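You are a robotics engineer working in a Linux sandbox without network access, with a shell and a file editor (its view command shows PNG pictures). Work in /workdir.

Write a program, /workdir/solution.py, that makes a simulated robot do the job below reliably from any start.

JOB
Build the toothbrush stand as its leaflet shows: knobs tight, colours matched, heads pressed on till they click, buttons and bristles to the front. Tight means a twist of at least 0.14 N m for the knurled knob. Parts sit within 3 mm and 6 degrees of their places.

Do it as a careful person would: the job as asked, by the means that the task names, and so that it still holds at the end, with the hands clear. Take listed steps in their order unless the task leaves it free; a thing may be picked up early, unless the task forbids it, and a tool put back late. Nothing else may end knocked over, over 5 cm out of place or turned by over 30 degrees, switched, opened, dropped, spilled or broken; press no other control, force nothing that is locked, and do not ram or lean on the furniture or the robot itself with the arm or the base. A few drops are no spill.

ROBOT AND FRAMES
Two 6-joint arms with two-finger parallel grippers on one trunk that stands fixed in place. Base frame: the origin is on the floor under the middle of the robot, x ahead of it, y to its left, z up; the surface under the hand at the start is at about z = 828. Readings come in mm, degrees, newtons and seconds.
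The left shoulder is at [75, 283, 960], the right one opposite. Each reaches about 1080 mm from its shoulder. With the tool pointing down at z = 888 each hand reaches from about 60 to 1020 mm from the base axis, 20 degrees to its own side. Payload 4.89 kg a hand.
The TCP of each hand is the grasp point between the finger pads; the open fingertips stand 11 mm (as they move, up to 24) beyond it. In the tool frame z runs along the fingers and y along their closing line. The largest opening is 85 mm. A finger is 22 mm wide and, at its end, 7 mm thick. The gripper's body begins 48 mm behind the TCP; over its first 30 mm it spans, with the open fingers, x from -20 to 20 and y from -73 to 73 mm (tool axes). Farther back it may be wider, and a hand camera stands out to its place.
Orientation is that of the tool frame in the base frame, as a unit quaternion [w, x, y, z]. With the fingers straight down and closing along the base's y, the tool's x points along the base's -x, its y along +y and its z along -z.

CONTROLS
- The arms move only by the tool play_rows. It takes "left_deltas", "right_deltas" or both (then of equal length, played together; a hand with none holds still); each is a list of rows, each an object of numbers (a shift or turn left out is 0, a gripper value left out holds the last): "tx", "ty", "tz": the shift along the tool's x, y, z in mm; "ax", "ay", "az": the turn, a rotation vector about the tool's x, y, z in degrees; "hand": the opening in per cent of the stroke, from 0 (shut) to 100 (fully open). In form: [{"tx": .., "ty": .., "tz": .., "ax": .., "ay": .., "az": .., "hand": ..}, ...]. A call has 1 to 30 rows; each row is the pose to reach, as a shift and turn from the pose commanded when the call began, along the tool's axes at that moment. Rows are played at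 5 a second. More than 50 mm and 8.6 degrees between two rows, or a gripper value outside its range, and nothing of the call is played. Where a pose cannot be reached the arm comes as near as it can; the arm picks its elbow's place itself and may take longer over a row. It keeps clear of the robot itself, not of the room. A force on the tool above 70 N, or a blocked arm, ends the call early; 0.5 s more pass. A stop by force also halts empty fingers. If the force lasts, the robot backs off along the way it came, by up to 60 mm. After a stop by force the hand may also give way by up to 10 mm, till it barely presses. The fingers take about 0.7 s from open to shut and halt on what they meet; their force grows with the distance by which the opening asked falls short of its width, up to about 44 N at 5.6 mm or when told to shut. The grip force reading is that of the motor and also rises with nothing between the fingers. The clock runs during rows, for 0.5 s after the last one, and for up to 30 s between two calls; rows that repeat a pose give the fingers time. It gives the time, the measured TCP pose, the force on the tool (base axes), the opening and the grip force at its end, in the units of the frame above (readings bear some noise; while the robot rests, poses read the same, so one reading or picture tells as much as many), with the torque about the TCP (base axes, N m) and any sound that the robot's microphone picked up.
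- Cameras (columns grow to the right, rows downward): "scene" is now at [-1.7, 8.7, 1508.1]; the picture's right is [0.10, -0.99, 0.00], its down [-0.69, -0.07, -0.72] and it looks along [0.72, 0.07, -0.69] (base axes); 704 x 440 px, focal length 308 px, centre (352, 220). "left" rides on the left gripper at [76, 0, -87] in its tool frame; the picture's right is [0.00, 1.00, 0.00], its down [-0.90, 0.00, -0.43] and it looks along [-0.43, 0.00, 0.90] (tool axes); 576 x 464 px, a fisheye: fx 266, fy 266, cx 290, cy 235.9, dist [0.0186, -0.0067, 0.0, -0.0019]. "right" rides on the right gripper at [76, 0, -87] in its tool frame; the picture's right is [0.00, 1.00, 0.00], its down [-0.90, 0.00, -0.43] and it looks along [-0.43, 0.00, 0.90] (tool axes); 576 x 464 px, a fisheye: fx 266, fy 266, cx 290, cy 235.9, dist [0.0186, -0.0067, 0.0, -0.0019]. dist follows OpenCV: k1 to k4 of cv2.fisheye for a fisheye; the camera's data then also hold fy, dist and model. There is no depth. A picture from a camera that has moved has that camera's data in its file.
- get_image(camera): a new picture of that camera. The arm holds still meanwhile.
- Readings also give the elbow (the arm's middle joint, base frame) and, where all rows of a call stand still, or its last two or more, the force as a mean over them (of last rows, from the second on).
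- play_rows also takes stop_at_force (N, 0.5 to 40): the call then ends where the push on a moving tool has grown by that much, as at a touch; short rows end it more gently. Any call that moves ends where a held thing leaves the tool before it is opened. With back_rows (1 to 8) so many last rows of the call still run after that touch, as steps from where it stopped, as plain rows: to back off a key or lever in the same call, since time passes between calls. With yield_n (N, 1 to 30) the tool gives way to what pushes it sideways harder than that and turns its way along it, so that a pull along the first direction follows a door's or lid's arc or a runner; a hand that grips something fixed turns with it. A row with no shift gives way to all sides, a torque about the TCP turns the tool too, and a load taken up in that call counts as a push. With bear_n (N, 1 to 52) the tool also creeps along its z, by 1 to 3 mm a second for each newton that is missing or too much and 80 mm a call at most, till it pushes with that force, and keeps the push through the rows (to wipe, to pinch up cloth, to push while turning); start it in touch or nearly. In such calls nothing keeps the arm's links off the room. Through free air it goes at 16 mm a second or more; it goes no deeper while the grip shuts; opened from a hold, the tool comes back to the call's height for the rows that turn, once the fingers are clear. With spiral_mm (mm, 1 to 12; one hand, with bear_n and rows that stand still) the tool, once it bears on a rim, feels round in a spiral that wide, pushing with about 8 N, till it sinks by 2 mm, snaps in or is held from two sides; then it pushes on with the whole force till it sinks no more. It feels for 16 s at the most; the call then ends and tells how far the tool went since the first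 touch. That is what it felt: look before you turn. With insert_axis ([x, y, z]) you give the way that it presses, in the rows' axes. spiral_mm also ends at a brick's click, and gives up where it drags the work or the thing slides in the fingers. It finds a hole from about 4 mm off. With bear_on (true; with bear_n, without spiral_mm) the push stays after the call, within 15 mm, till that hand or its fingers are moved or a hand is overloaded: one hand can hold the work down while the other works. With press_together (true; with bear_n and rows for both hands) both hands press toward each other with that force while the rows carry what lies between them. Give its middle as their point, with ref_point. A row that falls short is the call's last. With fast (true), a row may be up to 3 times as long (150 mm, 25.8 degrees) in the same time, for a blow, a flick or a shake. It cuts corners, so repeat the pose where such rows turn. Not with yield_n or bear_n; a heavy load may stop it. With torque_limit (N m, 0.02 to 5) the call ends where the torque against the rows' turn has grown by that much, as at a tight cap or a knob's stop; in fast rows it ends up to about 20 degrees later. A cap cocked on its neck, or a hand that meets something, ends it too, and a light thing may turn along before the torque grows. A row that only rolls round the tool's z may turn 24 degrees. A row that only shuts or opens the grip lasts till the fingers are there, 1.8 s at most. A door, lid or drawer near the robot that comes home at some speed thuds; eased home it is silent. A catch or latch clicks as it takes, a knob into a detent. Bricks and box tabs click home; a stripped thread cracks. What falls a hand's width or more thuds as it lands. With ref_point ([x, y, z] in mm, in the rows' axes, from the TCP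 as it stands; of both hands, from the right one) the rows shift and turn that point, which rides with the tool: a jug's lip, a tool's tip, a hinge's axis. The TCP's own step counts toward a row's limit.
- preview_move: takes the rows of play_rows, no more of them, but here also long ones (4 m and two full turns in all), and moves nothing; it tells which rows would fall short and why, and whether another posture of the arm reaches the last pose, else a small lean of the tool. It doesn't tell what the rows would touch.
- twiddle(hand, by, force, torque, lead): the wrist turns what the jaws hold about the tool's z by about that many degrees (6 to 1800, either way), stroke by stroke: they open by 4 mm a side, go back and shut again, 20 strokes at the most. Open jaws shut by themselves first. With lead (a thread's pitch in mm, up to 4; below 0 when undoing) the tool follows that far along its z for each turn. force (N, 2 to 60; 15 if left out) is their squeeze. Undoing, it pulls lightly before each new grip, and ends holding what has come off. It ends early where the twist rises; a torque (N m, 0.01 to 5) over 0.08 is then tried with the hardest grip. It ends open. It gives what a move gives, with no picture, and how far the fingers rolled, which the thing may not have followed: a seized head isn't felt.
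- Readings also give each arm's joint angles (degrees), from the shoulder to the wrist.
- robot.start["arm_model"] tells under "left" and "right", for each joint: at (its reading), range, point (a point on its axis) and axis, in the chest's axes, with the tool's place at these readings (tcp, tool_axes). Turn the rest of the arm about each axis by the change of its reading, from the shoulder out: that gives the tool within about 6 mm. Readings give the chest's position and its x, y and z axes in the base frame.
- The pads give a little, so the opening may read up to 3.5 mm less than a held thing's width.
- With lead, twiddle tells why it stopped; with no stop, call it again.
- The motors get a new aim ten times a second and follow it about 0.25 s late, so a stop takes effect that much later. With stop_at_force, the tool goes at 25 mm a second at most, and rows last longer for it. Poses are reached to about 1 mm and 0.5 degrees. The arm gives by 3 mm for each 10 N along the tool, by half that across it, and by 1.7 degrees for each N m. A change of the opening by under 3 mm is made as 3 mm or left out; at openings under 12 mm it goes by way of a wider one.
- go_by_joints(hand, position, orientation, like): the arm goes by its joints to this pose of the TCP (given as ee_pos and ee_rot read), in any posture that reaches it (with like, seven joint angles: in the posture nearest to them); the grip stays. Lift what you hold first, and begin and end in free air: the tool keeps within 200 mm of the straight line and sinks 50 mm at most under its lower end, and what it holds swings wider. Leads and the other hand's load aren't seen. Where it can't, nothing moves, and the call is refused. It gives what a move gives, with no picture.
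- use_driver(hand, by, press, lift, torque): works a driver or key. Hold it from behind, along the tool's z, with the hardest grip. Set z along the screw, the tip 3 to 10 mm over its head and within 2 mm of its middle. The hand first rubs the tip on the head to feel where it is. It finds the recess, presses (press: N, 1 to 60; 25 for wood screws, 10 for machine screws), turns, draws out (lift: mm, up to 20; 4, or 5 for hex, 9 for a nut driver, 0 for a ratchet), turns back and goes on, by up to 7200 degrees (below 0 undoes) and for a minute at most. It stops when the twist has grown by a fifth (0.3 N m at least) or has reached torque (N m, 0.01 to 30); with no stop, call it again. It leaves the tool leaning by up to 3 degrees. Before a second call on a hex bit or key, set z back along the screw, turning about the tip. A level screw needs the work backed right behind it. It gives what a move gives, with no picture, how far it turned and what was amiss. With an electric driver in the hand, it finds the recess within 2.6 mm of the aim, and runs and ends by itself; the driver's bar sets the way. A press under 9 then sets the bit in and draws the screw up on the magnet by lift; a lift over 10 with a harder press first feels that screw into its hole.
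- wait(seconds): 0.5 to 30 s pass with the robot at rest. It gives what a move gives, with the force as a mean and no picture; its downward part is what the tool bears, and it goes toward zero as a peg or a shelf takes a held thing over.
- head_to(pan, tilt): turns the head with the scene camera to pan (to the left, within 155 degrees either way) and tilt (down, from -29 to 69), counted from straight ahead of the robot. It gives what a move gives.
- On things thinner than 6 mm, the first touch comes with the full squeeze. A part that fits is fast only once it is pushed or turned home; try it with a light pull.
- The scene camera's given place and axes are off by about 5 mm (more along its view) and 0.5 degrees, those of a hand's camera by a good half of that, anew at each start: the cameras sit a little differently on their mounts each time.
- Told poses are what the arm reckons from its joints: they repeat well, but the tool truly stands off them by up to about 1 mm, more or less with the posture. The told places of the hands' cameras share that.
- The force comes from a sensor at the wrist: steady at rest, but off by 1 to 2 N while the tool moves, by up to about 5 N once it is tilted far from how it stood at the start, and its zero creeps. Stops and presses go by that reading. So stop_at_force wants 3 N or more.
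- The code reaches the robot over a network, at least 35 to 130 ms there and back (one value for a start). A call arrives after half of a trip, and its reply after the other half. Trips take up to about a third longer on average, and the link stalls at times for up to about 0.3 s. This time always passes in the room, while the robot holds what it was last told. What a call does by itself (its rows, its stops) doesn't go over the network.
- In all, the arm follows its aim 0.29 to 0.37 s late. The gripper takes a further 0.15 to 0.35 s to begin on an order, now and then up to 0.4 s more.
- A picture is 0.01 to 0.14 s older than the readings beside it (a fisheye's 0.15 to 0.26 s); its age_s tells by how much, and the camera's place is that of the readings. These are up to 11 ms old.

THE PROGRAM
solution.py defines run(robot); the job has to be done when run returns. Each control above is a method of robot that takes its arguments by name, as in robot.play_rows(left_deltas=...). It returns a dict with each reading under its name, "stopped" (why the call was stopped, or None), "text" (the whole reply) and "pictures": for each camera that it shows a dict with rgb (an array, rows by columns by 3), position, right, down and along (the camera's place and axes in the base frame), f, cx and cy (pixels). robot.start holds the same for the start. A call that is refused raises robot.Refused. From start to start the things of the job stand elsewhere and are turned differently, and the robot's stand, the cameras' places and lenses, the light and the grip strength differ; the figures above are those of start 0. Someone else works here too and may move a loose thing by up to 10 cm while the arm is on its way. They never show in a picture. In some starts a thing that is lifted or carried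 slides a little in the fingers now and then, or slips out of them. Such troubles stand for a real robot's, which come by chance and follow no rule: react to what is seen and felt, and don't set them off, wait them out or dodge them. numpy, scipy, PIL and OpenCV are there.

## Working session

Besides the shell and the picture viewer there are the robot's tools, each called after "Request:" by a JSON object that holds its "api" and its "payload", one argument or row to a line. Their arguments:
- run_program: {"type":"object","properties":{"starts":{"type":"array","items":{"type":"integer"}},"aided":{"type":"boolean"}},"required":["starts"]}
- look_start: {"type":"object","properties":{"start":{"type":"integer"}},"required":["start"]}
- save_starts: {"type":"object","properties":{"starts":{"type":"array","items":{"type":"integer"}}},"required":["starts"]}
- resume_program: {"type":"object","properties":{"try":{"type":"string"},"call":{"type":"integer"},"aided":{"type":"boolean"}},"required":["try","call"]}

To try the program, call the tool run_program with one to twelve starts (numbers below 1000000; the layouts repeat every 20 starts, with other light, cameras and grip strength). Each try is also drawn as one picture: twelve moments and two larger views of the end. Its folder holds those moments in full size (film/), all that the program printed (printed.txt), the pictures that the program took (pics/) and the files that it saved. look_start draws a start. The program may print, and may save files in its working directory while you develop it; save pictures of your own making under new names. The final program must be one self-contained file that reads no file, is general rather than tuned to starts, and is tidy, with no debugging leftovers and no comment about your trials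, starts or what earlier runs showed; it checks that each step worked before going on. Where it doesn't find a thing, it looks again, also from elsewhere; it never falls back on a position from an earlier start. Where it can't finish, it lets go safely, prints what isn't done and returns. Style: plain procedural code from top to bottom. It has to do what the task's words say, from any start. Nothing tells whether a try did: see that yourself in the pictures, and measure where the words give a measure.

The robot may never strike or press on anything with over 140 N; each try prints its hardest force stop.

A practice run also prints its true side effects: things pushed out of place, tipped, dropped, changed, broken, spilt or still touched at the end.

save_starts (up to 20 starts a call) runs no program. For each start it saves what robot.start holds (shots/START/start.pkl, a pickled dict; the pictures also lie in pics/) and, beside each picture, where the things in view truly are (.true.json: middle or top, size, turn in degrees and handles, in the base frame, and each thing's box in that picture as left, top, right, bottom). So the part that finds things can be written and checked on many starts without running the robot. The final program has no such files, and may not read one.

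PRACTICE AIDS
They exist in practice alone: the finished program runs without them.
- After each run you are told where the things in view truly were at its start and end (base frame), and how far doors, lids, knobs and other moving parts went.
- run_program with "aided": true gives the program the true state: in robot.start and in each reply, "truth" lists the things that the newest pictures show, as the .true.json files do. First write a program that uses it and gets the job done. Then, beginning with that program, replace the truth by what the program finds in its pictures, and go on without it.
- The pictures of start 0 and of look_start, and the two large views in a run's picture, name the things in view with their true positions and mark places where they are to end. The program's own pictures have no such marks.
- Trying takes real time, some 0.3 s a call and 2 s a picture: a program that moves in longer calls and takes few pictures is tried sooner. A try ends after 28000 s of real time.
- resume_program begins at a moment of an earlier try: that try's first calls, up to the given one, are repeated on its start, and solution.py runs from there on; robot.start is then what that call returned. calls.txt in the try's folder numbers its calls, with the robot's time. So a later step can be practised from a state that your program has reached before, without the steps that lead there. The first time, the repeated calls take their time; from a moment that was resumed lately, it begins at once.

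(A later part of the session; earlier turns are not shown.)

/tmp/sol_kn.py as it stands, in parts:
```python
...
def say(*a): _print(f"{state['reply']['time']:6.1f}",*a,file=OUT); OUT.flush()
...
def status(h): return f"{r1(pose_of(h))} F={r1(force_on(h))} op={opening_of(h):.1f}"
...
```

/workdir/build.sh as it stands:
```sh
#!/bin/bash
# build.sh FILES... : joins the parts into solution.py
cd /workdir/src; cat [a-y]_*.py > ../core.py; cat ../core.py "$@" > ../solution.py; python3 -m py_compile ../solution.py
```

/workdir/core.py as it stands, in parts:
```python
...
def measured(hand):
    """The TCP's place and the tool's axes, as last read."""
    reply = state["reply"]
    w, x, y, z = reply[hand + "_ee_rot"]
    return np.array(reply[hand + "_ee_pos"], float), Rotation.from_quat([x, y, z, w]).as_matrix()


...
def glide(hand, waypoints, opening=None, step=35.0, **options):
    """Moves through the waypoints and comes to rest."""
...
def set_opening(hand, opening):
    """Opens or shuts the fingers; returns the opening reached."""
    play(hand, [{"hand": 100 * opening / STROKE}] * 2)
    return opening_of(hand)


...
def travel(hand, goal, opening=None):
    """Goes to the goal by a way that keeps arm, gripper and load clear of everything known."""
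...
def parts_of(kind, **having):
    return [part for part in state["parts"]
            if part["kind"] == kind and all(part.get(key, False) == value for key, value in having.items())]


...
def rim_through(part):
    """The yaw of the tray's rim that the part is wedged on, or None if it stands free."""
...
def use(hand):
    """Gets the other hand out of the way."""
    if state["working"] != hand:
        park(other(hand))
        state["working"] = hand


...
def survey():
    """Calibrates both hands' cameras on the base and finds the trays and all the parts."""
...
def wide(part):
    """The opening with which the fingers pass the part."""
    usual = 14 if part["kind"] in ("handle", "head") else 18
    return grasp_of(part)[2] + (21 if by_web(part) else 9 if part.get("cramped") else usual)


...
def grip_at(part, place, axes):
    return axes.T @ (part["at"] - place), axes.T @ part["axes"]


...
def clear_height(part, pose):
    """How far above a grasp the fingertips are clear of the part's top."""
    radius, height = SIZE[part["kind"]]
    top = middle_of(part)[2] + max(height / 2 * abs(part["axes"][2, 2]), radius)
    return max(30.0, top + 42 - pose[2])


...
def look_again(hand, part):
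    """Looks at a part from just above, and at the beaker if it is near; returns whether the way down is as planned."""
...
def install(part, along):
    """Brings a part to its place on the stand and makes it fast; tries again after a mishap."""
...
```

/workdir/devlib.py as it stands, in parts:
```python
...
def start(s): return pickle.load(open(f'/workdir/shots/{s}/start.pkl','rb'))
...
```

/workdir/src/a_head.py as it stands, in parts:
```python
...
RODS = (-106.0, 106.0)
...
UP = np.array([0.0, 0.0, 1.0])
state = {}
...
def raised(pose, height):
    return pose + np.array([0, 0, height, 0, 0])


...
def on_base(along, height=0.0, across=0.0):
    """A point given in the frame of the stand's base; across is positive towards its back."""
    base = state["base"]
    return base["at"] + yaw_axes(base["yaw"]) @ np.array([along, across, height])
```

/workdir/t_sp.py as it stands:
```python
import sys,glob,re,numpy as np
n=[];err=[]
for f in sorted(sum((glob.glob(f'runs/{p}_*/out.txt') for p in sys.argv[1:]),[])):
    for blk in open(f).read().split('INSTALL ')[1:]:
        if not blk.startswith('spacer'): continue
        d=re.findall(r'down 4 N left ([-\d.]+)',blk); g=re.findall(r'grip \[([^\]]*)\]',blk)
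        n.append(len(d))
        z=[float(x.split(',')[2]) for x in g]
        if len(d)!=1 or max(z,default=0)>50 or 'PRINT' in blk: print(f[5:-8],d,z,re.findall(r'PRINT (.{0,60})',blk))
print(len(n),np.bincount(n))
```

```bash
cd /workdir; python3 t_sp.py 054; sed -n '/INSTALL/,$p' runs/054_start406/out.txt | cut -c1-210; echo; grep -h " grip " runs/054_*/out.txt | cut -c1-150; echo; sed -n '/INSTALL/,$p' runs/054_start413/out.txt | cut -c1-170 | head -60
```

```text
054_start225 ['2.8'] [45.3] ['Not done: plate, knob, knob, blue handle, pink handle, green']
054_start229 ['76.1', '3.2'] [46.7, 46.3] []
054_start229 ['75.7', '76.9', '3.7'] [44.8, 43.3] ['Not done: plate, knob, knob, blue handle, pink handle, green']
054_start230 ['64.1'] [40.9] ['Not done: plate, knob, knob, blue handle, pink handle, green']
054_start257 ['2.8'] [47.5] ['Not done: plate, knob, knob, blue handle, pink handle, green']
054_start264 ['75.6', '74.9', '76.8', '1.7'] [44.6, 45.3] ['Not done: plate, knob, knob, blue handle, pink handle, green']
054_start294 ['3.6'] [45.4] ['Not done: plate, knob, knob, blue handle, pink handle, green']
054_start296 ['65.3'] [46.0] ['Not done: plate, knob, knob, blue handle, pink handle, green']
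054_start406 ['2.1'] [46.6] ['Not done: plate, knob, knob, blue handle, pink handle, green']
054_start412 ['3.0'] [46.3] ['Not done: plate, knob, knob, blue handle, pink handle, green']
054_start413 ['3.6'] [46.6] ['Mishap: the left hand was stopped: stopped in row 7 (left ha', 'Not done: plate, knob, knob, blue handle, pink handle, green']
054_start417 ['3.5'] [46.0] ['Not done: plate, knob, knob, blue handle, pink handle, green']
054_start418 ['76.1', '24.1'] [45.7, 45.9] ['Not done: plate, knob, knob, blue handle, pink handle, green']
24 [ 0 20  2  1  1]
  84.2 INSTALL spacer 106.0 cpu 6
  84.2  plan ('left', [644.0, 334.0, 879.0, 90.0, 0.0], 30, [751.0, 101.0, 850.0], 0)
  89.9  find spacer True [644.1, 333.6, 831.9] err [0.1, 0.6, 0.4] yaw 152.0 lean 0.0/0 0.94(45) 0.46(22) 0.25(10) v24
  89.9  find beaker True [645.7, 272.7, 831.9] err [-0.3, 0.7, 0.4] yaw 84.0 lean 0.0/0 0.89(32) v24
  94.8  took True [644.0, 333.6, 879.1, 90.2, 0.5] F=[-0.3, -0.2, -0.4] op=16.0
 104.0  stand True [699.4, 8.3, 850.4] 61.15 1.00(192)
 104.0  grip [-0.2, 0.5, 46.5] err [-0.1, 0.9, 0.4] yaw 143.6 lean 0.2/0 0.88(35) 0.71(29) 0.37(15) 0.20(9) 0.15(7) 0.93(37) v25
 106.5  poise miss [0.0, -0.1, -0.1] [750.8, 100.5, 974.6, 29.8, 0.2] F=[0.1, -0.1, -1.0] op=15.6
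 110.9  down 4 N left 2.9 [750.5, 100.2, 896.9, 29.8, 0.2] F=[-0.1, -0.1, -0.4] op=15.6
 114.7  inspect spacer True True [-0.4, -0.5, 0.0] err [0.1, 0.6, 0.9] yaw -5.8 lean 0.0/0 z -0.5 0.79(38) v26
 114.7 INSTALL spacer -106.0 cpu 8
 114.7  plan ('left', [626.0, 415.0, 879.0, -0.0, 0.0], 0, [648.0, -85.0, 850.0], 0)
 118.4  find spacer True [626.0, 415.0, 831.9] err [-0.0, 0.0, 0.4] yaw 39.0 lean 0.0/0 0.92(44) 0.80(16) v27
 118.4  find beaker True [645.7, 271.8, 831.9] err [-0.3, -0.2, 0.4] yaw 84.0 lean 0.0/0 0.68(63) v27
 123.4  took True [626.3, 414.9, 879.2, 0.0, -0.1] F=[-0.5, -0.2, -0.1] op=14.8
 137.0  stand True [700.0, 7.7, 850.4] 61.12 1.00(192)
 137.0  grip [0.6, 0.7, 46.6] err [0.3, 1.1, -0.3] yaw 45.0 lean 0.3/0 0.65(24) 0.62(23) 0.39(15) 0.15(6) 0.27(12) 0.84(32) v28
 141.9  poise miss [0.5, -0.2, 0.3] [648.8, -85.8, 974.2, 0.1, -0.1] F=[-0.2, -0.2, -0.9] op=14.8
 146.6  down 4 N left 2.1 [649.4, -85.9, 896.1, 0.1, -0.1] F=[-0.4, 0.0, 0.2] op=14.8
 150.1  inspect spacer True True [0.0, -0.7, 0.0] err [-0.2, 0.2, 0.9] yaw -163.9 lean 0.0/0 z 0.2 0.65(31) v29
 155.3 PRINT Not done: plate, knob, knob, blue handle, pink handle, green handle, orange handle, blue head, pink head, green head, orange head, beaker
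 155.3 END

  98.0  grip [-0.4, 0.4, 46.9] err [0.3, 0.6, 1.0] yaw 150.0 lean 0.4/0 0.98(40) 0.88(36) 0.26(10) 0.12(5) 0.09(4) 1.00(39) v25
 128.8  grip [0.3, 0.7, 45.3] err [0.2, 1.1, 0.4] yaw -0.4 lean 0.2/0 0.63(22) 0.59(22) 0.28(10) 0.17(7) 0.15(7) 0.81(29) v28
  95.5  grip [0.5, 0.7, 46.7] err [-0.1, 0.8, 1.8] yaw -137.3 lean 0.2/0 0.84(31) 0.75(30) 0.26(10) 0.26(11) 0.21(9) 0.95(35) v25
 103.2  grip [0.6, 0.6, 46.3] err [-0.1, -0.0, 1.8] yaw -136.9 lean 0.2/0 0.87(33) 0.75(30) 0.22(8) 0.10(4) 0.16(7) 0.97(36) v26
 134.9  grip [-0.3, 1.1, 44.8] err [-0.7, 1.4, 2.3] yaw 45.0 lean 0.0/0 0.89(33) 0.89(33) 0.28(11) 0.22(9) 0.20(8) 0.82(33) v29
 139.4  grip [-0.4, 0.9, 43.3] err [-0.6, 1.0, 2.7] yaw 44.4 lean 0.3/1 0.72(28) 0.66(25) 0.25(10) 0.12(5) 0.05(2) 0.82(33) v30
 101.1  grip [0.4, -0.1, 46.1] err [0.1, -0.6, 0.4] yaw 30.7 lean 0.2/0 0.82(33) 0.85(34) 0.24(10) 0.15(6) 0.27(11) 0.95(38) v25
 147.3  grip [20.7, 0.3, 40.9] err [-0.2, 0.3, -0.7] yaw -177.7 lean 0.3/0 0.62(26) 0.36(15) 0.11(4) 0.24(10) 0.23(9) 0.64(27) v31
  98.8  grip [-0.3, 0.4, 45.9] err [-0.1, -0.1, 1.6] yaw 178.0 lean 0.3/0 0.76(29) 0.72(28) 0.22(8) 0.19(8) 0.17(8) 0.97(37) v26
 132.6  grip [0.2, 0.2, 47.5] err [0.3, 0.1, 0.6] yaw -1.0 lean 0.2/2 0.75(27) 0.59(22) 0.27(10) 0.19(8) 0.16(7) 0.87(33) v29
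  98.5  grip [6.7, 0.7, 46.0] err [-0.8, 0.6, 0.9] yaw 27.0 lean 0.1/0 0.81(34) 0.24(10) 0.18(7) 0.11(5) 0.15(7) 0.88(37) v25
 130.1  grip [14.4, 0.6, 44.6] err [0.3, 0.5, 0.2] yaw 120.9 lean 0.3/0 0.50(20) 0.24(9) 0.28(11) 0.20(8) 0.26(11) 0.60(25) v28
 135.8  grip [14.5, 0.7, 45.3] err [1.6, -0.0, -1.0] yaw 119.9 lean 0.2/1 0.63(26) 0.67(26) 0.26(10) 0.12(5) 0.30(13) 0.67(28) v29
  98.0  grip [0.1, -0.5, 46.8] err [0.5, -0.6, 0.1] yaw -88.9 lean 0.0/0 0.81(29) 0.75(27) 0.25(9) 0.14(5) 0.15(6) 0.86(32) v25
 127.9  grip [0.4, -0.7, 45.4] err [0.1, -0.8, 0.2] yaw 71.9 lean 0.2/0 0.75(27) 0.68(26) 0.33(13) 0.05(2) 0.10(4) 0.92(34) v28
 100.6  grip [0.2, 0.7, 46.5] err [-0.6, 0.4, 0.9] yaw -103.9 lean 0.2/0 0.83(35) 0.82(32) 0.25(10) 0.18(8) 0.13(6) 0.90(38) v25
 129.4  grip [0.7, 0.9, 46.0] err [-0.7, 1.1, 1.4] yaw -1.0 lean 0.6/0 0.90(36) 0.83(34) 0.32(13) 0.15(6) 0.27(11) 0.90(37) v28
 104.0  grip [-0.2, 0.5, 46.5] err [-0.1, 0.9, 0.4] yaw 143.6 lean 0.2/0 0.88(35) 0.71(29) 0.37(15) 0.20(9) 0.15(7) 0.93(37) v25
 137.0  grip [0.6, 0.7, 46.6] err [0.3, 1.1, -0.3] yaw 45.0 lean 0.3/0 0.65(24) 0.62(23) 0.39(15) 0.15(6) 0.27(12) 0.84(32) v28
 100.1  grip [0.2, 0.4, 47.4] err [0.4, 0.0, 0.1] yaw 149.0 lean 0.0/0 0.94(34) 0.95(35) 0.41(15) 0.16(6) 0.20(9) 0.92(33) v25
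 128.9  grip [-0.0, 0.2, 46.3] err [0.4, 0.5, 1.1] yaw -129.4 lean 0.2/0 0.80(32) 0.76(32) 0.39(16) 0.07(3) 0.16(7) 0.95(39) v28
 108.7  grip [-0.0, 0.8, 45.8] err [0.4, 1.5, 1.5] yaw -172.5 lean 0.3/0 1.00(38) 0.97(37) 0.29(11) 0.20(8) 0.17(7) 1.00(38) v28
 328.5  grip [0.6, 0.4, 46.6] err [1.2, 0.6, 0.9] yaw 90.1 lean 0.1/0 0.68(25) 0.59(22) 0.32(12) 0.23(9) 0.21(10) 0.92(34) v39
 100.8  grip [-0.4, 1.0, 46.3] err [0.0, 1.3, -0.2] yaw -178.0 lean 0.3/1 0.92(35) 0.80(32) 0.35(13) 0.40(16) 0.14(6) 0.88(35) v25
 132.9  grip [-0.4, 1.2, 46.0] err [0.6, 1.0, 0.8] yaw 7.5 lean 0.2/0 0.89(34) 0.27(10) 0.28(10) 0.12(5) 0.19(8) 0.90(36) v28
 101.6  grip [0.2, 1.0, 46.2] err [-1.0, 0.7, 1.6] yaw -133.4 lean 0.1/0 0.97(39) 0.74(28) 0.24(9) 0.20(8) 0.17(7) 0.95(38) v25
 135.6  grip [6.6, 0.3, 45.7] err [0.1, -0.5, 0.5] yaw -45.5 lean 0.3/0 0.78(31) 0.79(31) 0.39(15) 0.14(6) 0.14(6) 0.80(33) v28
 141.7  grip [6.7, 0.4, 45.9] err [0.7, 0.3, 0.2] yaw -45.9 lean 0.3/0 0.88(35) 0.78(31) 0.21(8) 0.14(6) 0.17(7) 0.90(36) v29

  80.2 INSTALL spacer -106.0 cpu 6
  80.2  plan ('left', [648.0, 441.0, 879.0, -15.0, 0.0], -15, [730.0, 264.0, 851.0], 0)
  83.4  find spacer True [648.3, 440.2, 832.3] err [1.3, 1.2, 0.8] yaw -175.0 lean 0.0/0 0.92(44) v24
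  83.4  find beaker False [690.9, 366.3, 832.3] err [0.9, 1.3, 0.8] yaw 42.0 lean 0.0/0  v24
  90.9  find beaker True [690.9, 366.3, 832.3] err [0.9, 1.3, 0.8] yaw 42.0 lean 0.0/0 0.90(164) v26
  90.9  took False [690.5, 366.8, 1012.2, 65.1, -0.2] F=[-0.3, -0.1, 0.3] op=85.0
  90.9  plan ('left', [648.0, 440.0, 879.0, -15.0, 0.0], -15, [730.0, 264.0, 851.0], 0)
  95.1  find spacer True [648.0, 440.2, 832.3] err [1.0, 1.2, 0.8] yaw -175.0 lean 0.0/0 0.96(46) v27
  95.1  find beaker False [690.9, 366.3, 832.3] err [0.9, 1.3, 0.8] yaw 42.0 lean 0.0/0  v27
 100.0  took True [647.9, 440.1, 878.9, -14.7, 0.0] F=[-0.4, -0.5, 0.9] op=15.6
 108.7  stand True [736.6, 158.4, 850.8] -85.99 1.00(192)
 108.7  grip [-0.0, 0.8, 45.8] err [0.4, 1.5, 1.5] yaw -172.5 lean 0.3/0 1.00(38) 0.97(37) 0.29(11) 0.20(8) 0.17(7) 1.00(38) v28
 111.1  poise miss [0.4, -0.1, 0.6] [728.8, 263.3, 973.4, -15.1, 0.4] F=[-0.5, 0.0, 0.8] op=15.2
 115.2  down 4 N left 3.4 [729.2, 263.5, 896.9, -15.1, 0.4] F=[-0.1, 0.0, 1.5] op=15.2
 118.6  inspect spacer True True [-0.4, 0.0, 0.0] err [0.8, 1.1, 1.3] yaw -164.0 lean 0.0/0 z -0.2 0.65(31) v29
 118.6 INSTALL spacer 106.0 cpu 8
 118.6  plan ('left', [633.0, 548.0, 879.0, -0.0, 0.0], 0, [636.0, 7.0, 828.0], 0)
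 122.5  find spacer True [632.8, 547.5, 832.3] err [0.8, 1.5, -0.2] yaw 113.0 lean 0.0/0 0.98(47) 0.31(15) 0.33(16) v30
 122.5  find beaker True [690.9, 366.2, 832.3] err [0.9, 1.2, 0.8] yaw 42.0 lean 0.0/0 0.66(61) v30
 127.5  took True [632.7, 547.1, 878.8, -0.2, -0.3] F=[0.1, -0.8, 1.0] op=16.0
 275.3     > play_rows ['stopped in row 7 (left hand): the held thing left the tool; the commanded pose is now the measured one']
 275.3   ! travel the left hand was stopped: stopped in row 7 (left hand): the held thing left the tool; the commanded pose is now the measured one 
 275.3 PRINT Mishap: the left hand was stopped: stopped in row 7 (left hand): the held thing left the tool; the commanded pose is now the measured one
 275.3 RECOVER [655.9, 46.7, 928.4, -0.1, -0.2] F=[-0.3, 0.4, 1.0] op=0.0
 290.4  find spacer True [650.6, 93.2, 828.3] err [1.6, 0.2, 0.8] yaw 90.1 lean 0.0/0 0.79(114) 0.79(114) 0.29(33) 0.38(55) 0.25(36) 0.19(27) v33
 311.3  find spacer True [650.4, 93.1, 828.3] err [1.4, 0.1, 0.8] yaw 90.1 lean 0.0/0 0.87(209) 0.87(209) 0.86(207) v38
 311.3  examined True err [1.4, 0.1, 0.8] yaw 90.1 lean 0.0/0 [-0.0, -0.0, 1.0]
 311.3  plan ('left', [650.0, 93.0, 875.0, 0.0, 0.0], 0, [744.0, 53.0, 851.0], 0)
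 321.3  took True [650.8, 93.0, 875.7, 0.1, -0.2] F=[-0.5, -0.1, 1.6] op=14.8
 328.5  stand True [737.3, 158.1, 850.8] -85.93 1.00(192)
 328.5  grip [0.6, 0.4, 46.6] err [1.2, 0.6, 0.9] yaw 90.1 lean 0.1/0 0.68(25) 0.59(22) 0.32(12) 0.23(9) 0.21(10) 0.92(34) v39
 330.9  poise miss [0.5, -0.2, -0.4] [744.8, 52.1, 975.2, 0.1, -0.2] F=[-0.6, -0.4, 1.4] op=14.8
 335.3  down 4 N left 3.6 [745.2, 51.7, 897.9, 0.1, -0.2] F=[0.0, 0.0, 1.9] op=14.8
 338.6  inspect spacer True True [-0.2, -0.2, 0.0] err [0.6, 1.2, 1.3] yaw 94.1 lean 0.0/0 z 0.3 0.79(38) v40
 343.5 PRINT Not done: plate, knob, knob, blue handle, pink handle, green handle, orange handle, blue head, pink head, green head, orange head, beaker
 343.5 END
```

```bash
cd /workdir && cat > src/z_sp2.py <<'E'


SL=[0]
CASES=[(28,24),(26,29),(20,28),(29,26)]
_take=take
def take(hand,part,pose,fresh):
    if part['kind']!='spacer' or part.get('devdone') or rim_through(part) is not None: return _take(hand,part,pose,fresh)
    part['devdone']=True; d=CASES[int(abs(state['robot'].start['head pan, tilt'][0])*10+abs(state['robot'].start['left_ee_pos'][0])*10)%4][SL[0]]; SL[0]+=1
    use(hand); before=part['at']; travel(hand,raised(pose,clear_height(part,pose)),wide(part)); look_again(hand,part); pose=pose+np.r_[part['at']-before,0,0]
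    glide(hand,[raised(pose,d)],step=14,stop_at_force=10); set_opening(hand,0)
    place,axes=measured(hand); nominal=grip_at(part,place-UP*d,axes)
    part.update(held=hand,grip=(nominal[0]*(1,0,1),nominal[1])); say('DEVSLIDE',d,status(hand))
    return True
def build():
    survey()
    rods = sorted(RODS, key=lambda along: -on_base(along)[1])
    for along, part in zip(rods, sorted(parts_of("spacer"), key=awkwardness)):
        install(part, along)
E
./build.sh dev.txt z_sp2.py
```

```text
(no output)
```

Request:
{"api": "run_program", "payload": {
  "starts": [406,400,401,402,405,409,417,418],
  "aided": true
}}

```text
start 406: the program ran to its end; ended at 146 s after 76 calls; force stops 0; side effects: none; picture: runs/055_start406/film.png
truly, at the start (base frame, mm): toothbrush stand base middle [717.0, 39.0, 876.0], turned 61.0 degrees; spacer tube middle [644.0, 333.0, 859.0], turned 118.0 degrees; spacer tube middle [626.0, 415.0, 859.0], turned -129.0 degrees; bamboo rack plate middle [779.0, 350.0, 850.0], turned -90.0 degrees; rinsing beaker middle [646.0, 272.0, 874.0], turned -174.0 degrees; blue brush handle middle [774.0, -343.0, 907.0], turned -92.0 degrees; pink brush handle middle [778.0, -219.0, 907.0], turned -92.0 degrees; green brush handle middle [772.0, -405.0, 907.0], turned -92.0 degrees; orange brush handle middle [776.0, -281.0, 907.0], turned -92.0 degrees; knurled knob middle [659.0, 380.0, 841.0], turned -90.0 degrees; knurled knob middle [714.0, 380.0, 841.0], turned -90.0 degrees; blue brush head middle [679.0, -278.0, 866.0], turned -92.0 degrees; pink brush head middle [675.0, -402.0, 866.0], turned -92.0 degrees; green brush head middle [681.0, -216.0, 866.0], turned -92.0 degrees; orange brush head middle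 [677.0, -340.0, 866.0], turned -92.0 degrees; stand parts tray middle [714.0, 350.0, 837.0], turned -90.0 degrees
truly, at the end (base frame, mm): toothbrush stand base middle [717.0, 39.0, 876.0], turned 61.0 degrees; spacer tube middle [751.0, 100.0, 877.0], turned 59.0 degrees; spacer tube middle [649.0, -86.0, 877.0], turned -133.0 degrees; bamboo rack plate middle [779.0, 350.0, 850.0], turned -90.0 degrees; rinsing beaker middle [646.0, 272.0, 874.0], turned -174.0 degrees; blue brush handle middle [774.0, -343.0, 907.0], turned -92.0 degrees; pink brush handle middle [778.0, -219.0, 907.0], turned -92.0 degrees; green brush handle middle [772.0, -405.0, 907.0], turned -92.0 degrees; orange brush handle middle [776.0, -281.0, 907.0], turned -92.0 degrees; knurled knob middle [659.0, 380.0, 841.0], turned -90.0 degrees; knurled knob middle [714.0, 380.0, 841.0], turned -90.0 degrees; blue brush head middle [679.0, -278.0, 866.0], turned -92.0 degrees; pink brush head middle [675.0, -402.0, 866.0], turned -92.0 degrees; green brush head middle [681.0, -216.0, 866.0], turned -92.0 degrees; orange brush head middle [677.0, -340.0, 866.0], turned -92.0 degrees
Not done: plate, knob, knob, blue handle, pink handle, green handle, orange handle, blue head, pink head, green head, orange head, beaker

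start 400: the program ran to its end; ended at 220 s after 110 calls; force stops 0; side effects: none; picture: runs/055_start400/film.png
truly, at the start (base frame, mm): toothbrush stand base middle [659.0, 78.0, 876.0], turned -86.0 degrees; spacer tube middle [650.0, 509.0, 859.0], turned -160.0 degrees; spacer tube middle [627.0, 396.0, 859.0], turned 177.0 degrees; bamboo rack plate middle [742.0, 390.0, 850.0], turned -94.0 degrees; rinsing beaker middle [632.0, 307.0, 874.0], turned 148.0 degrees; blue brush handle middle [699.0, -291.0, 907.0], turned -88.0 degrees; pink brush handle middle [694.0, -167.0, 907.0], turned -88.0 degrees; green brush handle middle [702.0, -353.0, 907.0], turned -88.0 degrees; orange brush handle middle [696.0, -229.0, 907.0], turned -88.0 degrees; knurled knob middle [625.0, 428.0, 841.0], turned -94.0 degrees; knurled knob middle [680.0, 424.0, 841.0], turned -94.0 degrees; blue brush head middle [599.0, -233.0, 866.0], turned -88.0 degrees; pink brush head middle [605.0, -357.0, 866.0], turned -88.0 degrees; green brush head middle [597.0, -172.0, 866.0], turned -88.0 degrees; orange brush head middle [602.0, -295.0, 866.0], turned -88.0 degrees; toothbrush tray middle [648.0, -262.0, 841.0], turned -88.0 degrees
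truly, at the end (base frame, mm): toothbrush stand base middle [659.0, 78.0, 876.0], turned -86.0 degrees; spacer tube middle [649.0, 220.0, 877.0], turned -159.0 degrees; spacer tube middle [663.0, 8.0, 877.0], turned 177.0 degrees; bamboo rack plate middle [742.0, 390.0, 850.0], turned -94.0 degrees; rinsing beaker middle [627.0, 305.0, 874.0], turned 137.0 degrees; blue brush handle middle [699.0, -291.0, 907.0], turned -88.0 degrees; pink brush handle middle [694.0, -167.0, 907.0], turned -88.0 degrees; green brush handle middle [702.0, -353.0, 907.0], turned -88.0 degrees; orange brush handle middle [696.0, -229.0, 907.0], turned -88.0 degrees; knurled knob middle [625.0, 428.0, 841.0], turned -94.0 degrees; knurled knob middle [680.0, 424.0, 841.0], turned -94.0 degrees; blue brush head middle [599.0, -233.0, 866.0], turned -88.0 degrees; pink brush head middle [605.0, -357.0, 866.0], turned -88.0 degrees; green brush head middle [597.0, -172.0, 866.0], turned -88.0 degrees; orange brush head middle [602.0, -295.0, 866.0], turned -88.0 degrees; stand parts tray middle [678.0, 394.0, 837.0], turned -94.0 degrees
Mishap: the left hand was stopped: stopped in row 15 (left hand): the force on the tool changed by as much as was asked; the commanded pose now lies on the row's line, as far along as the tool got
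Not done: plate, knob, knob, blue handle, pink handle, green handle, orange handle, blue head, pink head, green head, orange head, beaker

start 401: the program ran to its end; ended at 199 s after 106 calls; force stops 0; side effects: none; picture: runs/055_start401/film.png
truly, at the start (base frame, mm): toothbrush stand base middle [698.0, 24.0, 876.0], turned -98.0 degrees; spacer tube middle [699.0, 336.0, 859.0], turned -21.0 degrees; spacer tube middle [712.0, 416.0, 859.0], turned -11.0 degrees; bamboo rack plate middle [789.0, 356.0, 850.0], turned -87.0 degrees; rinsing beaker middle [684.0, 265.0, 874.0], turned 55.0 degrees; blue brush handle middle [755.0, -346.0, 907.0], turned -91.0 degrees; pink brush handle middle [756.0, -222.0, 907.0], turned -91.0 degrees; green brush handle middle [754.0, -408.0, 907.0], turned -91.0 degrees; orange brush handle middle [756.0, -284.0, 907.0], turned -91.0 degrees; knurled knob middle [674.0, 394.0, 841.0], turned 22.0 degrees; knurled knob middle [722.0, 382.0, 841.0], turned -87.0 degrees; blue brush head middle [659.0, -282.0, 866.0], turned -91.0 degrees; pink brush head middle [657.0, -406.0, 866.0], turned -91.0 degrees; green brush head middle [659.0, -220.0, 866.0], turned -91.0 degrees; orange brush head middle [658.0, -344.0, 866.0], turned -91.0 degrees; toothbrush tray middle [705.0, -314.0, 841.0], turned -91.0 degrees
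truly, at the end (base frame, mm): toothbrush stand base middle [698.0, 24.0, 876.0], turned -98.0 degrees; spacer tube middle [689.0, -45.0, 877.0], turned -15.0 degrees; spacer tube middle [719.0, 164.0, 877.0], turned 2.0 degrees; bamboo rack plate middle [789.0, 356.0, 850.0], turned -87.0 degrees; rinsing beaker middle [684.0, 265.0, 874.0], turned 55.0 degrees; blue brush handle middle [755.0, -346.0, 907.0], turned -91.0 degrees; pink brush handle middle [756.0, -222.0, 907.0], turned -91.0 degrees; green brush handle middle [754.0, -408.0, 907.0], turned -91.0 degrees; orange brush handle middle [756.0, -284.0, 907.0], turned -91.0 degrees; knurled knob middle [674.0, 394.0, 841.0], turned 22.0 degrees; knurled knob middle [722.0, 382.0, 841.0], turned -87.0 degrees; blue brush head middle [659.0, -282.0, 866.0], turned -91.0 degrees; pink brush head middle [657.0, -406.0, 866.0], turned -91.0 degrees; green brush head middle [659.0, -220.0, 866.0], turned -91.0 degrees; orange brush head middle [658.0, -344.0, 866.0], turned -91.0 degrees
Mishap: the left hand was stopped: stopped in row 5 (left hand): the held thing left the tool; the commanded pose is now the measured one
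Not done: plate, knob, knob, blue handle, pink handle, green handle, orange handle, blue head, pink head, green head, orange head, beaker

start 402: the program ran to its end; ended at 176 s after 86 calls; force stops 0; side effects: none; picture: runs/055_start402/film.png
truly, at the start (base frame, mm): toothbrush stand base middle [778.0, 24.0, 876.0], turned -88.0 degrees; spacer tube middle [696.0, 457.0, 859.0], turned -92.0 degrees; spacer tube middle [777.0, 463.0, 859.0], turned -164.0 degrees; bamboo rack plate middle [835.0, 358.0, 850.0], turned -88.0 degrees; rinsing beaker middle [713.0, 313.0, 874.0], turned -47.0 degrees; blue brush handle middle [810.0, -336.0, 907.0], turned -92.0 degrees; pink brush handle middle [814.0, -212.0, 907.0], turned -92.0 degrees; green brush handle middle [808.0, -398.0, 907.0], turned -92.0 degrees; orange brush handle middle [812.0, -274.0, 907.0], turned -92.0 degrees; knurled knob middle [714.0, 383.0, 841.0], turned -88.0 degrees; knurled knob middle [769.0, 386.0, 841.0], turned -88.0 degrees; blue brush head middle [715.0, -271.0, 866.0], turned -92.0 degrees; pink brush head middle [711.0, -395.0, 866.0], turned -92.0 degrees; green brush head middle [717.0, -209.0, 866.0], turned -92.0 degrees; orange brush head middle [713.0, -333.0, 866.0], turned -92.0 degrees; stand parts tray middle [770.0, 356.0, 837.0], turned -88.0 degrees
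truly, at the end (base frame, mm): toothbrush stand base middle [778.0, 24.0, 876.0], turned -88.0 degrees; spacer tube middle [774.0, 167.0, 877.0], turned -47.0 degrees; spacer tube middle [779.0, -46.0, 877.0], turned 166.0 degrees; bamboo rack plate middle [835.0, 358.0, 850.0], turned -88.0 degrees; rinsing beaker middle [713.0, 313.0, 874.0], turned -47.0 degrees; blue brush handle middle [810.0, -336.0, 907.0], turned -92.0 degrees; pink brush handle middle [814.0, -212.0, 907.0], turned -92.0 degrees; green brush handle middle [808.0, -398.0, 907.0], turned -92.0 degrees; orange brush handle middle [812.0, -274.0, 907.0], turned -92.0 degrees; knurled knob middle [714.0, 383.0, 841.0], turned -88.0 degrees; knurled knob middle [769.0, 386.0, 841.0], turned -88.0 degrees; blue brush head middle [715.0, -271.0, 866.0], turned -92.0 degrees; pink brush head middle [711.0, -395.0, 866.0], turned -92.0 degrees; green brush head middle [717.0, -209.0, 866.0], turned -92.0 degrees; orange brush head middle [713.0, -333.0, 866.0], turned -92.0 degrees
Not done: plate, knob, knob, blue handle, pink handle, green handle, orange handle, blue head, pink head, green head, orange head, beaker

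start 405: the program ran to its end; ended at 145 s after 77 calls; force stops 0; side effects: none; picture: runs/055_start405/film.png
truly, at the start (base frame, mm): toothbrush stand base middle [764.0, 83.0, 876.0], turned 80.0 degrees; spacer tube middle [689.0, 491.0, 859.0], turned -87.0 degrees; spacer tube middle [758.0, 470.0, 859.0], turned 120.0 degrees; bamboo rack plate middle [813.0, 408.0, 850.0], turned -87.0 degrees; rinsing beaker middle [694.0, 362.0, 874.0], turned 88.0 degrees; blue brush handle middle [814.0, -271.0, 907.0], turned -90.0 degrees; pink brush handle middle [814.0, -147.0, 907.0], turned -90.0 degrees; green brush handle middle [814.0, -333.0, 907.0], turned -90.0 degrees; orange brush handle middle [814.0, -209.0, 907.0], turned -90.0 degrees; knurled knob middle [692.0, 431.0, 841.0], turned -87.0 degrees; knurled knob middle [739.0, 429.0, 841.0], turned -105.0 degrees; blue brush head middle [717.0, -209.0, 866.0], turned -90.0 degrees; pink brush head middle [717.0, -333.0, 866.0], turned -90.0 degrees; green brush head middle [717.0, -147.0, 866.0], turned -90.0 degrees; orange brush head middle [717.0, -271.0, 866.0], turned -90.0 degrees; stand parts tray middle [748.0, 404.0, 837.0], turned -87.0 degrees
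truly, at the end (base frame, mm): toothbrush stand base middle [764.0, 83.0, 876.0], turned 80.0 degrees; spacer tube middle [740.0, -58.0, 877.0], turned -103.0 degrees; spacer tube middle [775.0, 152.0, 877.0], turned 120.0 degrees; bamboo rack plate middle [813.0, 408.0, 850.0], turned -87.0 degrees; rinsing beaker middle [694.0, 362.0, 874.0], turned 88.0 degrees; blue brush handle middle [814.0, -271.0, 907.0], turned -90.0 degrees; pink brush handle middle [814.0, -147.0, 907.0], turned -90.0 degrees; green brush handle middle [814.0, -333.0, 907.0], turned -90.0 degrees; orange brush handle middle [814.0, -209.0, 907.0], turned -90.0 degrees; knurled knob middle [692.0, 431.0, 841.0], turned -87.0 degrees; knurled knob middle [739.0, 429.0, 841.0], turned -105.0 degrees; blue brush head middle [717.0, -209.0, 866.0], turned -90.0 degrees; pink brush head middle [717.0, -333.0, 866.0], turned -90.0 degrees; green brush head middle [717.0, -147.0, 866.0], turned -90.0 degrees; orange brush head middle [717.0, -271.0, 866.0], turned -90.0 degrees
Not done: plate, knob, knob, blue handle, pink handle, green handle, orange handle, blue head, pink head, green head, orange head, beaker

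start 409: the program ran to its end; ended at 140 s after 76 calls; force stops 0; side effects: none; picture: runs/055_start409/film.png
truly, at the start (base frame, mm): toothbrush stand base middle [678.0, 32.0, 876.0], turned -91.0 degrees; spacer tube middle [674.0, 419.0, 859.0], turned 31.0 degrees; spacer tube middle [626.0, 422.0, 859.0], turned -143.0 degrees; bamboo rack plate middle [779.0, 350.0, 850.0], turned -90.0 degrees; rinsing beaker middle [666.0, 314.0, 874.0], turned -9.0 degrees; blue brush handle middle [743.0, -330.0, 907.0], turned -89.0 degrees; pink brush handle middle [740.0, -206.0, 907.0], turned -89.0 degrees; green brush handle middle [744.0, -392.0, 907.0], turned -89.0 degrees; orange brush handle middle [741.0, -268.0, 907.0], turned -89.0 degrees; knurled knob middle [659.0, 380.0, 841.0], turned -90.0 degrees; knurled knob middle [714.0, 380.0, 841.0], turned -90.0 degrees; blue brush head middle [644.0, -270.0, 866.0], turned -89.0 degrees; pink brush head middle [648.0, -394.0, 866.0], turned -89.0 degrees; green brush head middle [643.0, -208.0, 866.0], turned -89.0 degrees; orange brush head middle [646.0, -332.0, 866.0], turned -89.0 degrees; stand parts tray middle [714.0, 350.0, 837.0], turned -90.0 degrees
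truly, at the end (base frame, mm): toothbrush stand base middle [678.0, 32.0, 876.0], turned -91.0 degrees; spacer tube middle [680.0, 175.0, 877.0], turned 31.0 degrees; spacer tube middle [678.0, -38.0, 877.0], turned -134.0 degrees; bamboo rack plate middle [779.0, 350.0, 850.0], turned -90.0 degrees; rinsing beaker middle [666.0, 314.0, 874.0], turned -9.0 degrees; blue brush handle middle [743.0, -330.0, 907.0], turned -89.0 degrees; pink brush handle middle [740.0, -206.0, 907.0], turned -89.0 degrees; green brush handle middle [744.0, -392.0, 907.0], turned -89.0 degrees; orange brush handle middle [741.0, -268.0, 907.0], turned -89.0 degrees; knurled knob middle [659.0, 380.0, 841.0], turned -90.0 degrees; knurled knob middle [714.0, 380.0, 841.0], turned -90.0 degrees; blue brush head middle [644.0, -270.0, 866.0], turned -89.0 degrees; pink brush head middle [648.0, -394.0, 866.0], turned -89.0 degrees; green brush head middle [643.0, -208.0, 866.0], turned -89.0 degrees; orange brush head middle [646.0, -332.0, 866.0], turned -89.0 degrees
Not done: plate, knob, knob, blue handle, pink handle, green handle, orange handle, blue head, pink head, green head, orange head, beaker

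start 417: the program ran to its end; ended at 164 s after 95 calls; force stops 0; side effects: none; picture: runs/055_start417/film.png
truly, at the start (base frame, mm): toothbrush stand base middle [656.0, 17.0, 876.0], turned 128.0 degrees; spacer tube middle [626.0, 454.0, 859.0], turned -99.0 degrees; spacer tube middle [668.0, 351.0, 859.0], turned 86.0 degrees; bamboo rack plate middle [731.0, 346.0, 850.0], turned -99.0 degrees; rinsing beaker middle [594.0, 311.0, 874.0], turned -132.0 degrees; blue brush handle middle [721.0, -332.0, 907.0], turned -84.0 degrees; pink brush handle middle [709.0, -209.0, 907.0], turned -84.0 degrees; green brush handle middle [727.0, -394.0, 907.0], turned -84.0 degrees; orange brush handle middle [715.0, -271.0, 907.0], turned -84.0 degrees; knurled knob middle [600.0, 412.0, 841.0], turned -157.0 degrees; knurled knob middle [674.0, 404.0, 841.0], turned 110.0 degrees; blue brush head middle [618.0, -280.0, 866.0], turned -84.0 degrees; pink brush head middle [631.0, -403.0, 866.0], turned -84.0 degrees; green brush head middle [612.0, -218.0, 866.0], turned -84.0 degrees; orange brush head middle [624.0, -342.0, 866.0], turned -84.0 degrees; stand parts tray middle [666.0, 356.0, 837.0], turned -99.0 degrees
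truly, at the end (base frame, mm): toothbrush stand base middle [656.0, 17.0, 876.0], turned 128.0 degrees; spacer tube middle [742.0, -95.0, 877.0], turned -93.0 degrees; spacer tube middle [613.0, 72.0, 877.0], turned 89.0 degrees; bamboo rack plate middle [731.0, 346.0, 850.0], turned -99.0 degrees; rinsing beaker middle [594.0, 311.0, 874.0], turned -132.0 degrees; blue brush handle middle [721.0, -332.0, 907.0], turned -84.0 degrees; pink brush handle middle [709.0, -209.0, 907.0], turned -84.0 degrees; green brush handle middle [727.0, -394.0, 907.0], turned -84.0 degrees; orange brush handle middle [715.0, -271.0, 907.0], turned -84.0 degrees; knurled knob middle [600.0, 412.0, 841.0], turned -157.0 degrees; knurled knob middle [674.0, 404.0, 841.0], turned 110.0 degrees; blue brush head middle [618.0, -280.0, 866.0], turned -84.0 degrees; pink brush head middle [631.0, -403.0, 866.0], turned -84.0 degrees; green brush head middle [612.0, -218.0, 866.0], turned -84.0 degrees; orange brush head middle [624.0, -342.0, 866.0], turned -84.0 degrees; stand parts tray middle [666.0, 356.0, 837.0], turned -99.0 degrees
Not done: plate, knob, knob, blue handle, pink handle, green handle, orange handle, blue head, pink head, green head, orange head, beaker

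start 418: the program ran to its end; ended at 145 s after 76 calls; force stops 0; side effects: none; picture: runs/055_start418/film.png
truly, at the start (base frame, mm): toothbrush stand base middle [729.0, -23.0, 876.0], turned 100.0 degrees; spacer tube middle [639.0, 404.0, 859.0], turned -44.0 degrees; spacer tube middle [681.0, 366.0, 859.0], turned 43.0 degrees; bamboo rack plate middle [730.0, 296.0, 850.0], turned -95.0 degrees; rinsing beaker middle [617.0, 245.0, 874.0], turned -50.0 degrees; blue brush handle middle [710.0, -376.0, 907.0], turned -93.0 degrees; pink brush handle middle [717.0, -252.0, 907.0], turned -93.0 degrees; green brush handle middle [706.0, -438.0, 907.0], turned -93.0 degrees; orange brush handle middle [713.0, -314.0, 907.0], turned -93.0 degrees; knurled knob middle [613.0, 336.0, 841.0], turned -95.0 degrees; knurled knob middle [668.0, 332.0, 841.0], turned -95.0 degrees; blue brush head middle [616.0, -308.0, 866.0], turned -93.0 degrees; pink brush head middle [609.0, -432.0, 866.0], turned -93.0 degrees; green brush head middle [620.0, -246.0, 866.0], turned -93.0 degrees; orange brush head middle [613.0, -370.0, 866.0], turned -93.0 degrees; toothbrush tray middle [662.0, -342.0, 841.0], turned -93.0 degrees
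truly, at the end (base frame, mm): toothbrush stand base middle [729.0, -23.0, 876.0], turned 100.0 degrees; spacer tube middle [755.0, -163.0, 877.0], turned -75.0 degrees; spacer tube middle [717.0, 46.0, 877.0], turned 44.0 degrees; bamboo rack plate middle [730.0, 296.0, 850.0], turned -95.0 degrees; rinsing beaker middle [617.0, 245.0, 874.0], turned -50.0 degrees; blue brush handle middle [710.0, -376.0, 907.0], turned -93.0 degrees; pink brush handle middle [717.0, -252.0, 907.0], turned -93.0 degrees; green brush handle middle [706.0, -438.0, 907.0], turned -93.0 degrees; orange brush handle middle [713.0, -314.0, 907.0], turned -93.0 degrees; knurled knob middle [613.0, 336.0, 841.0], turned -95.0 degrees; knurled knob middle [668.0, 332.0, 841.0], turned -95.0 degrees; blue brush head middle [616.0, -308.0, 866.0], turned -93.0 degrees; pink brush head middle [609.0, -432.0, 866.0], turned -93.0 degrees; green brush head middle [620.0, -246.0, 866.0], turned -93.0 degrees; orange brush head middle [613.0, -370.0, 866.0], turned -93.0 degrees; toothbrush tray middle [662.0, -342.0, 841.0], turned -93.0 degrees
Not done: plate, knob, knob, blue handle, pink handle, green handle, orange handle, blue head, pink head, green head, orange head, beaker
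```

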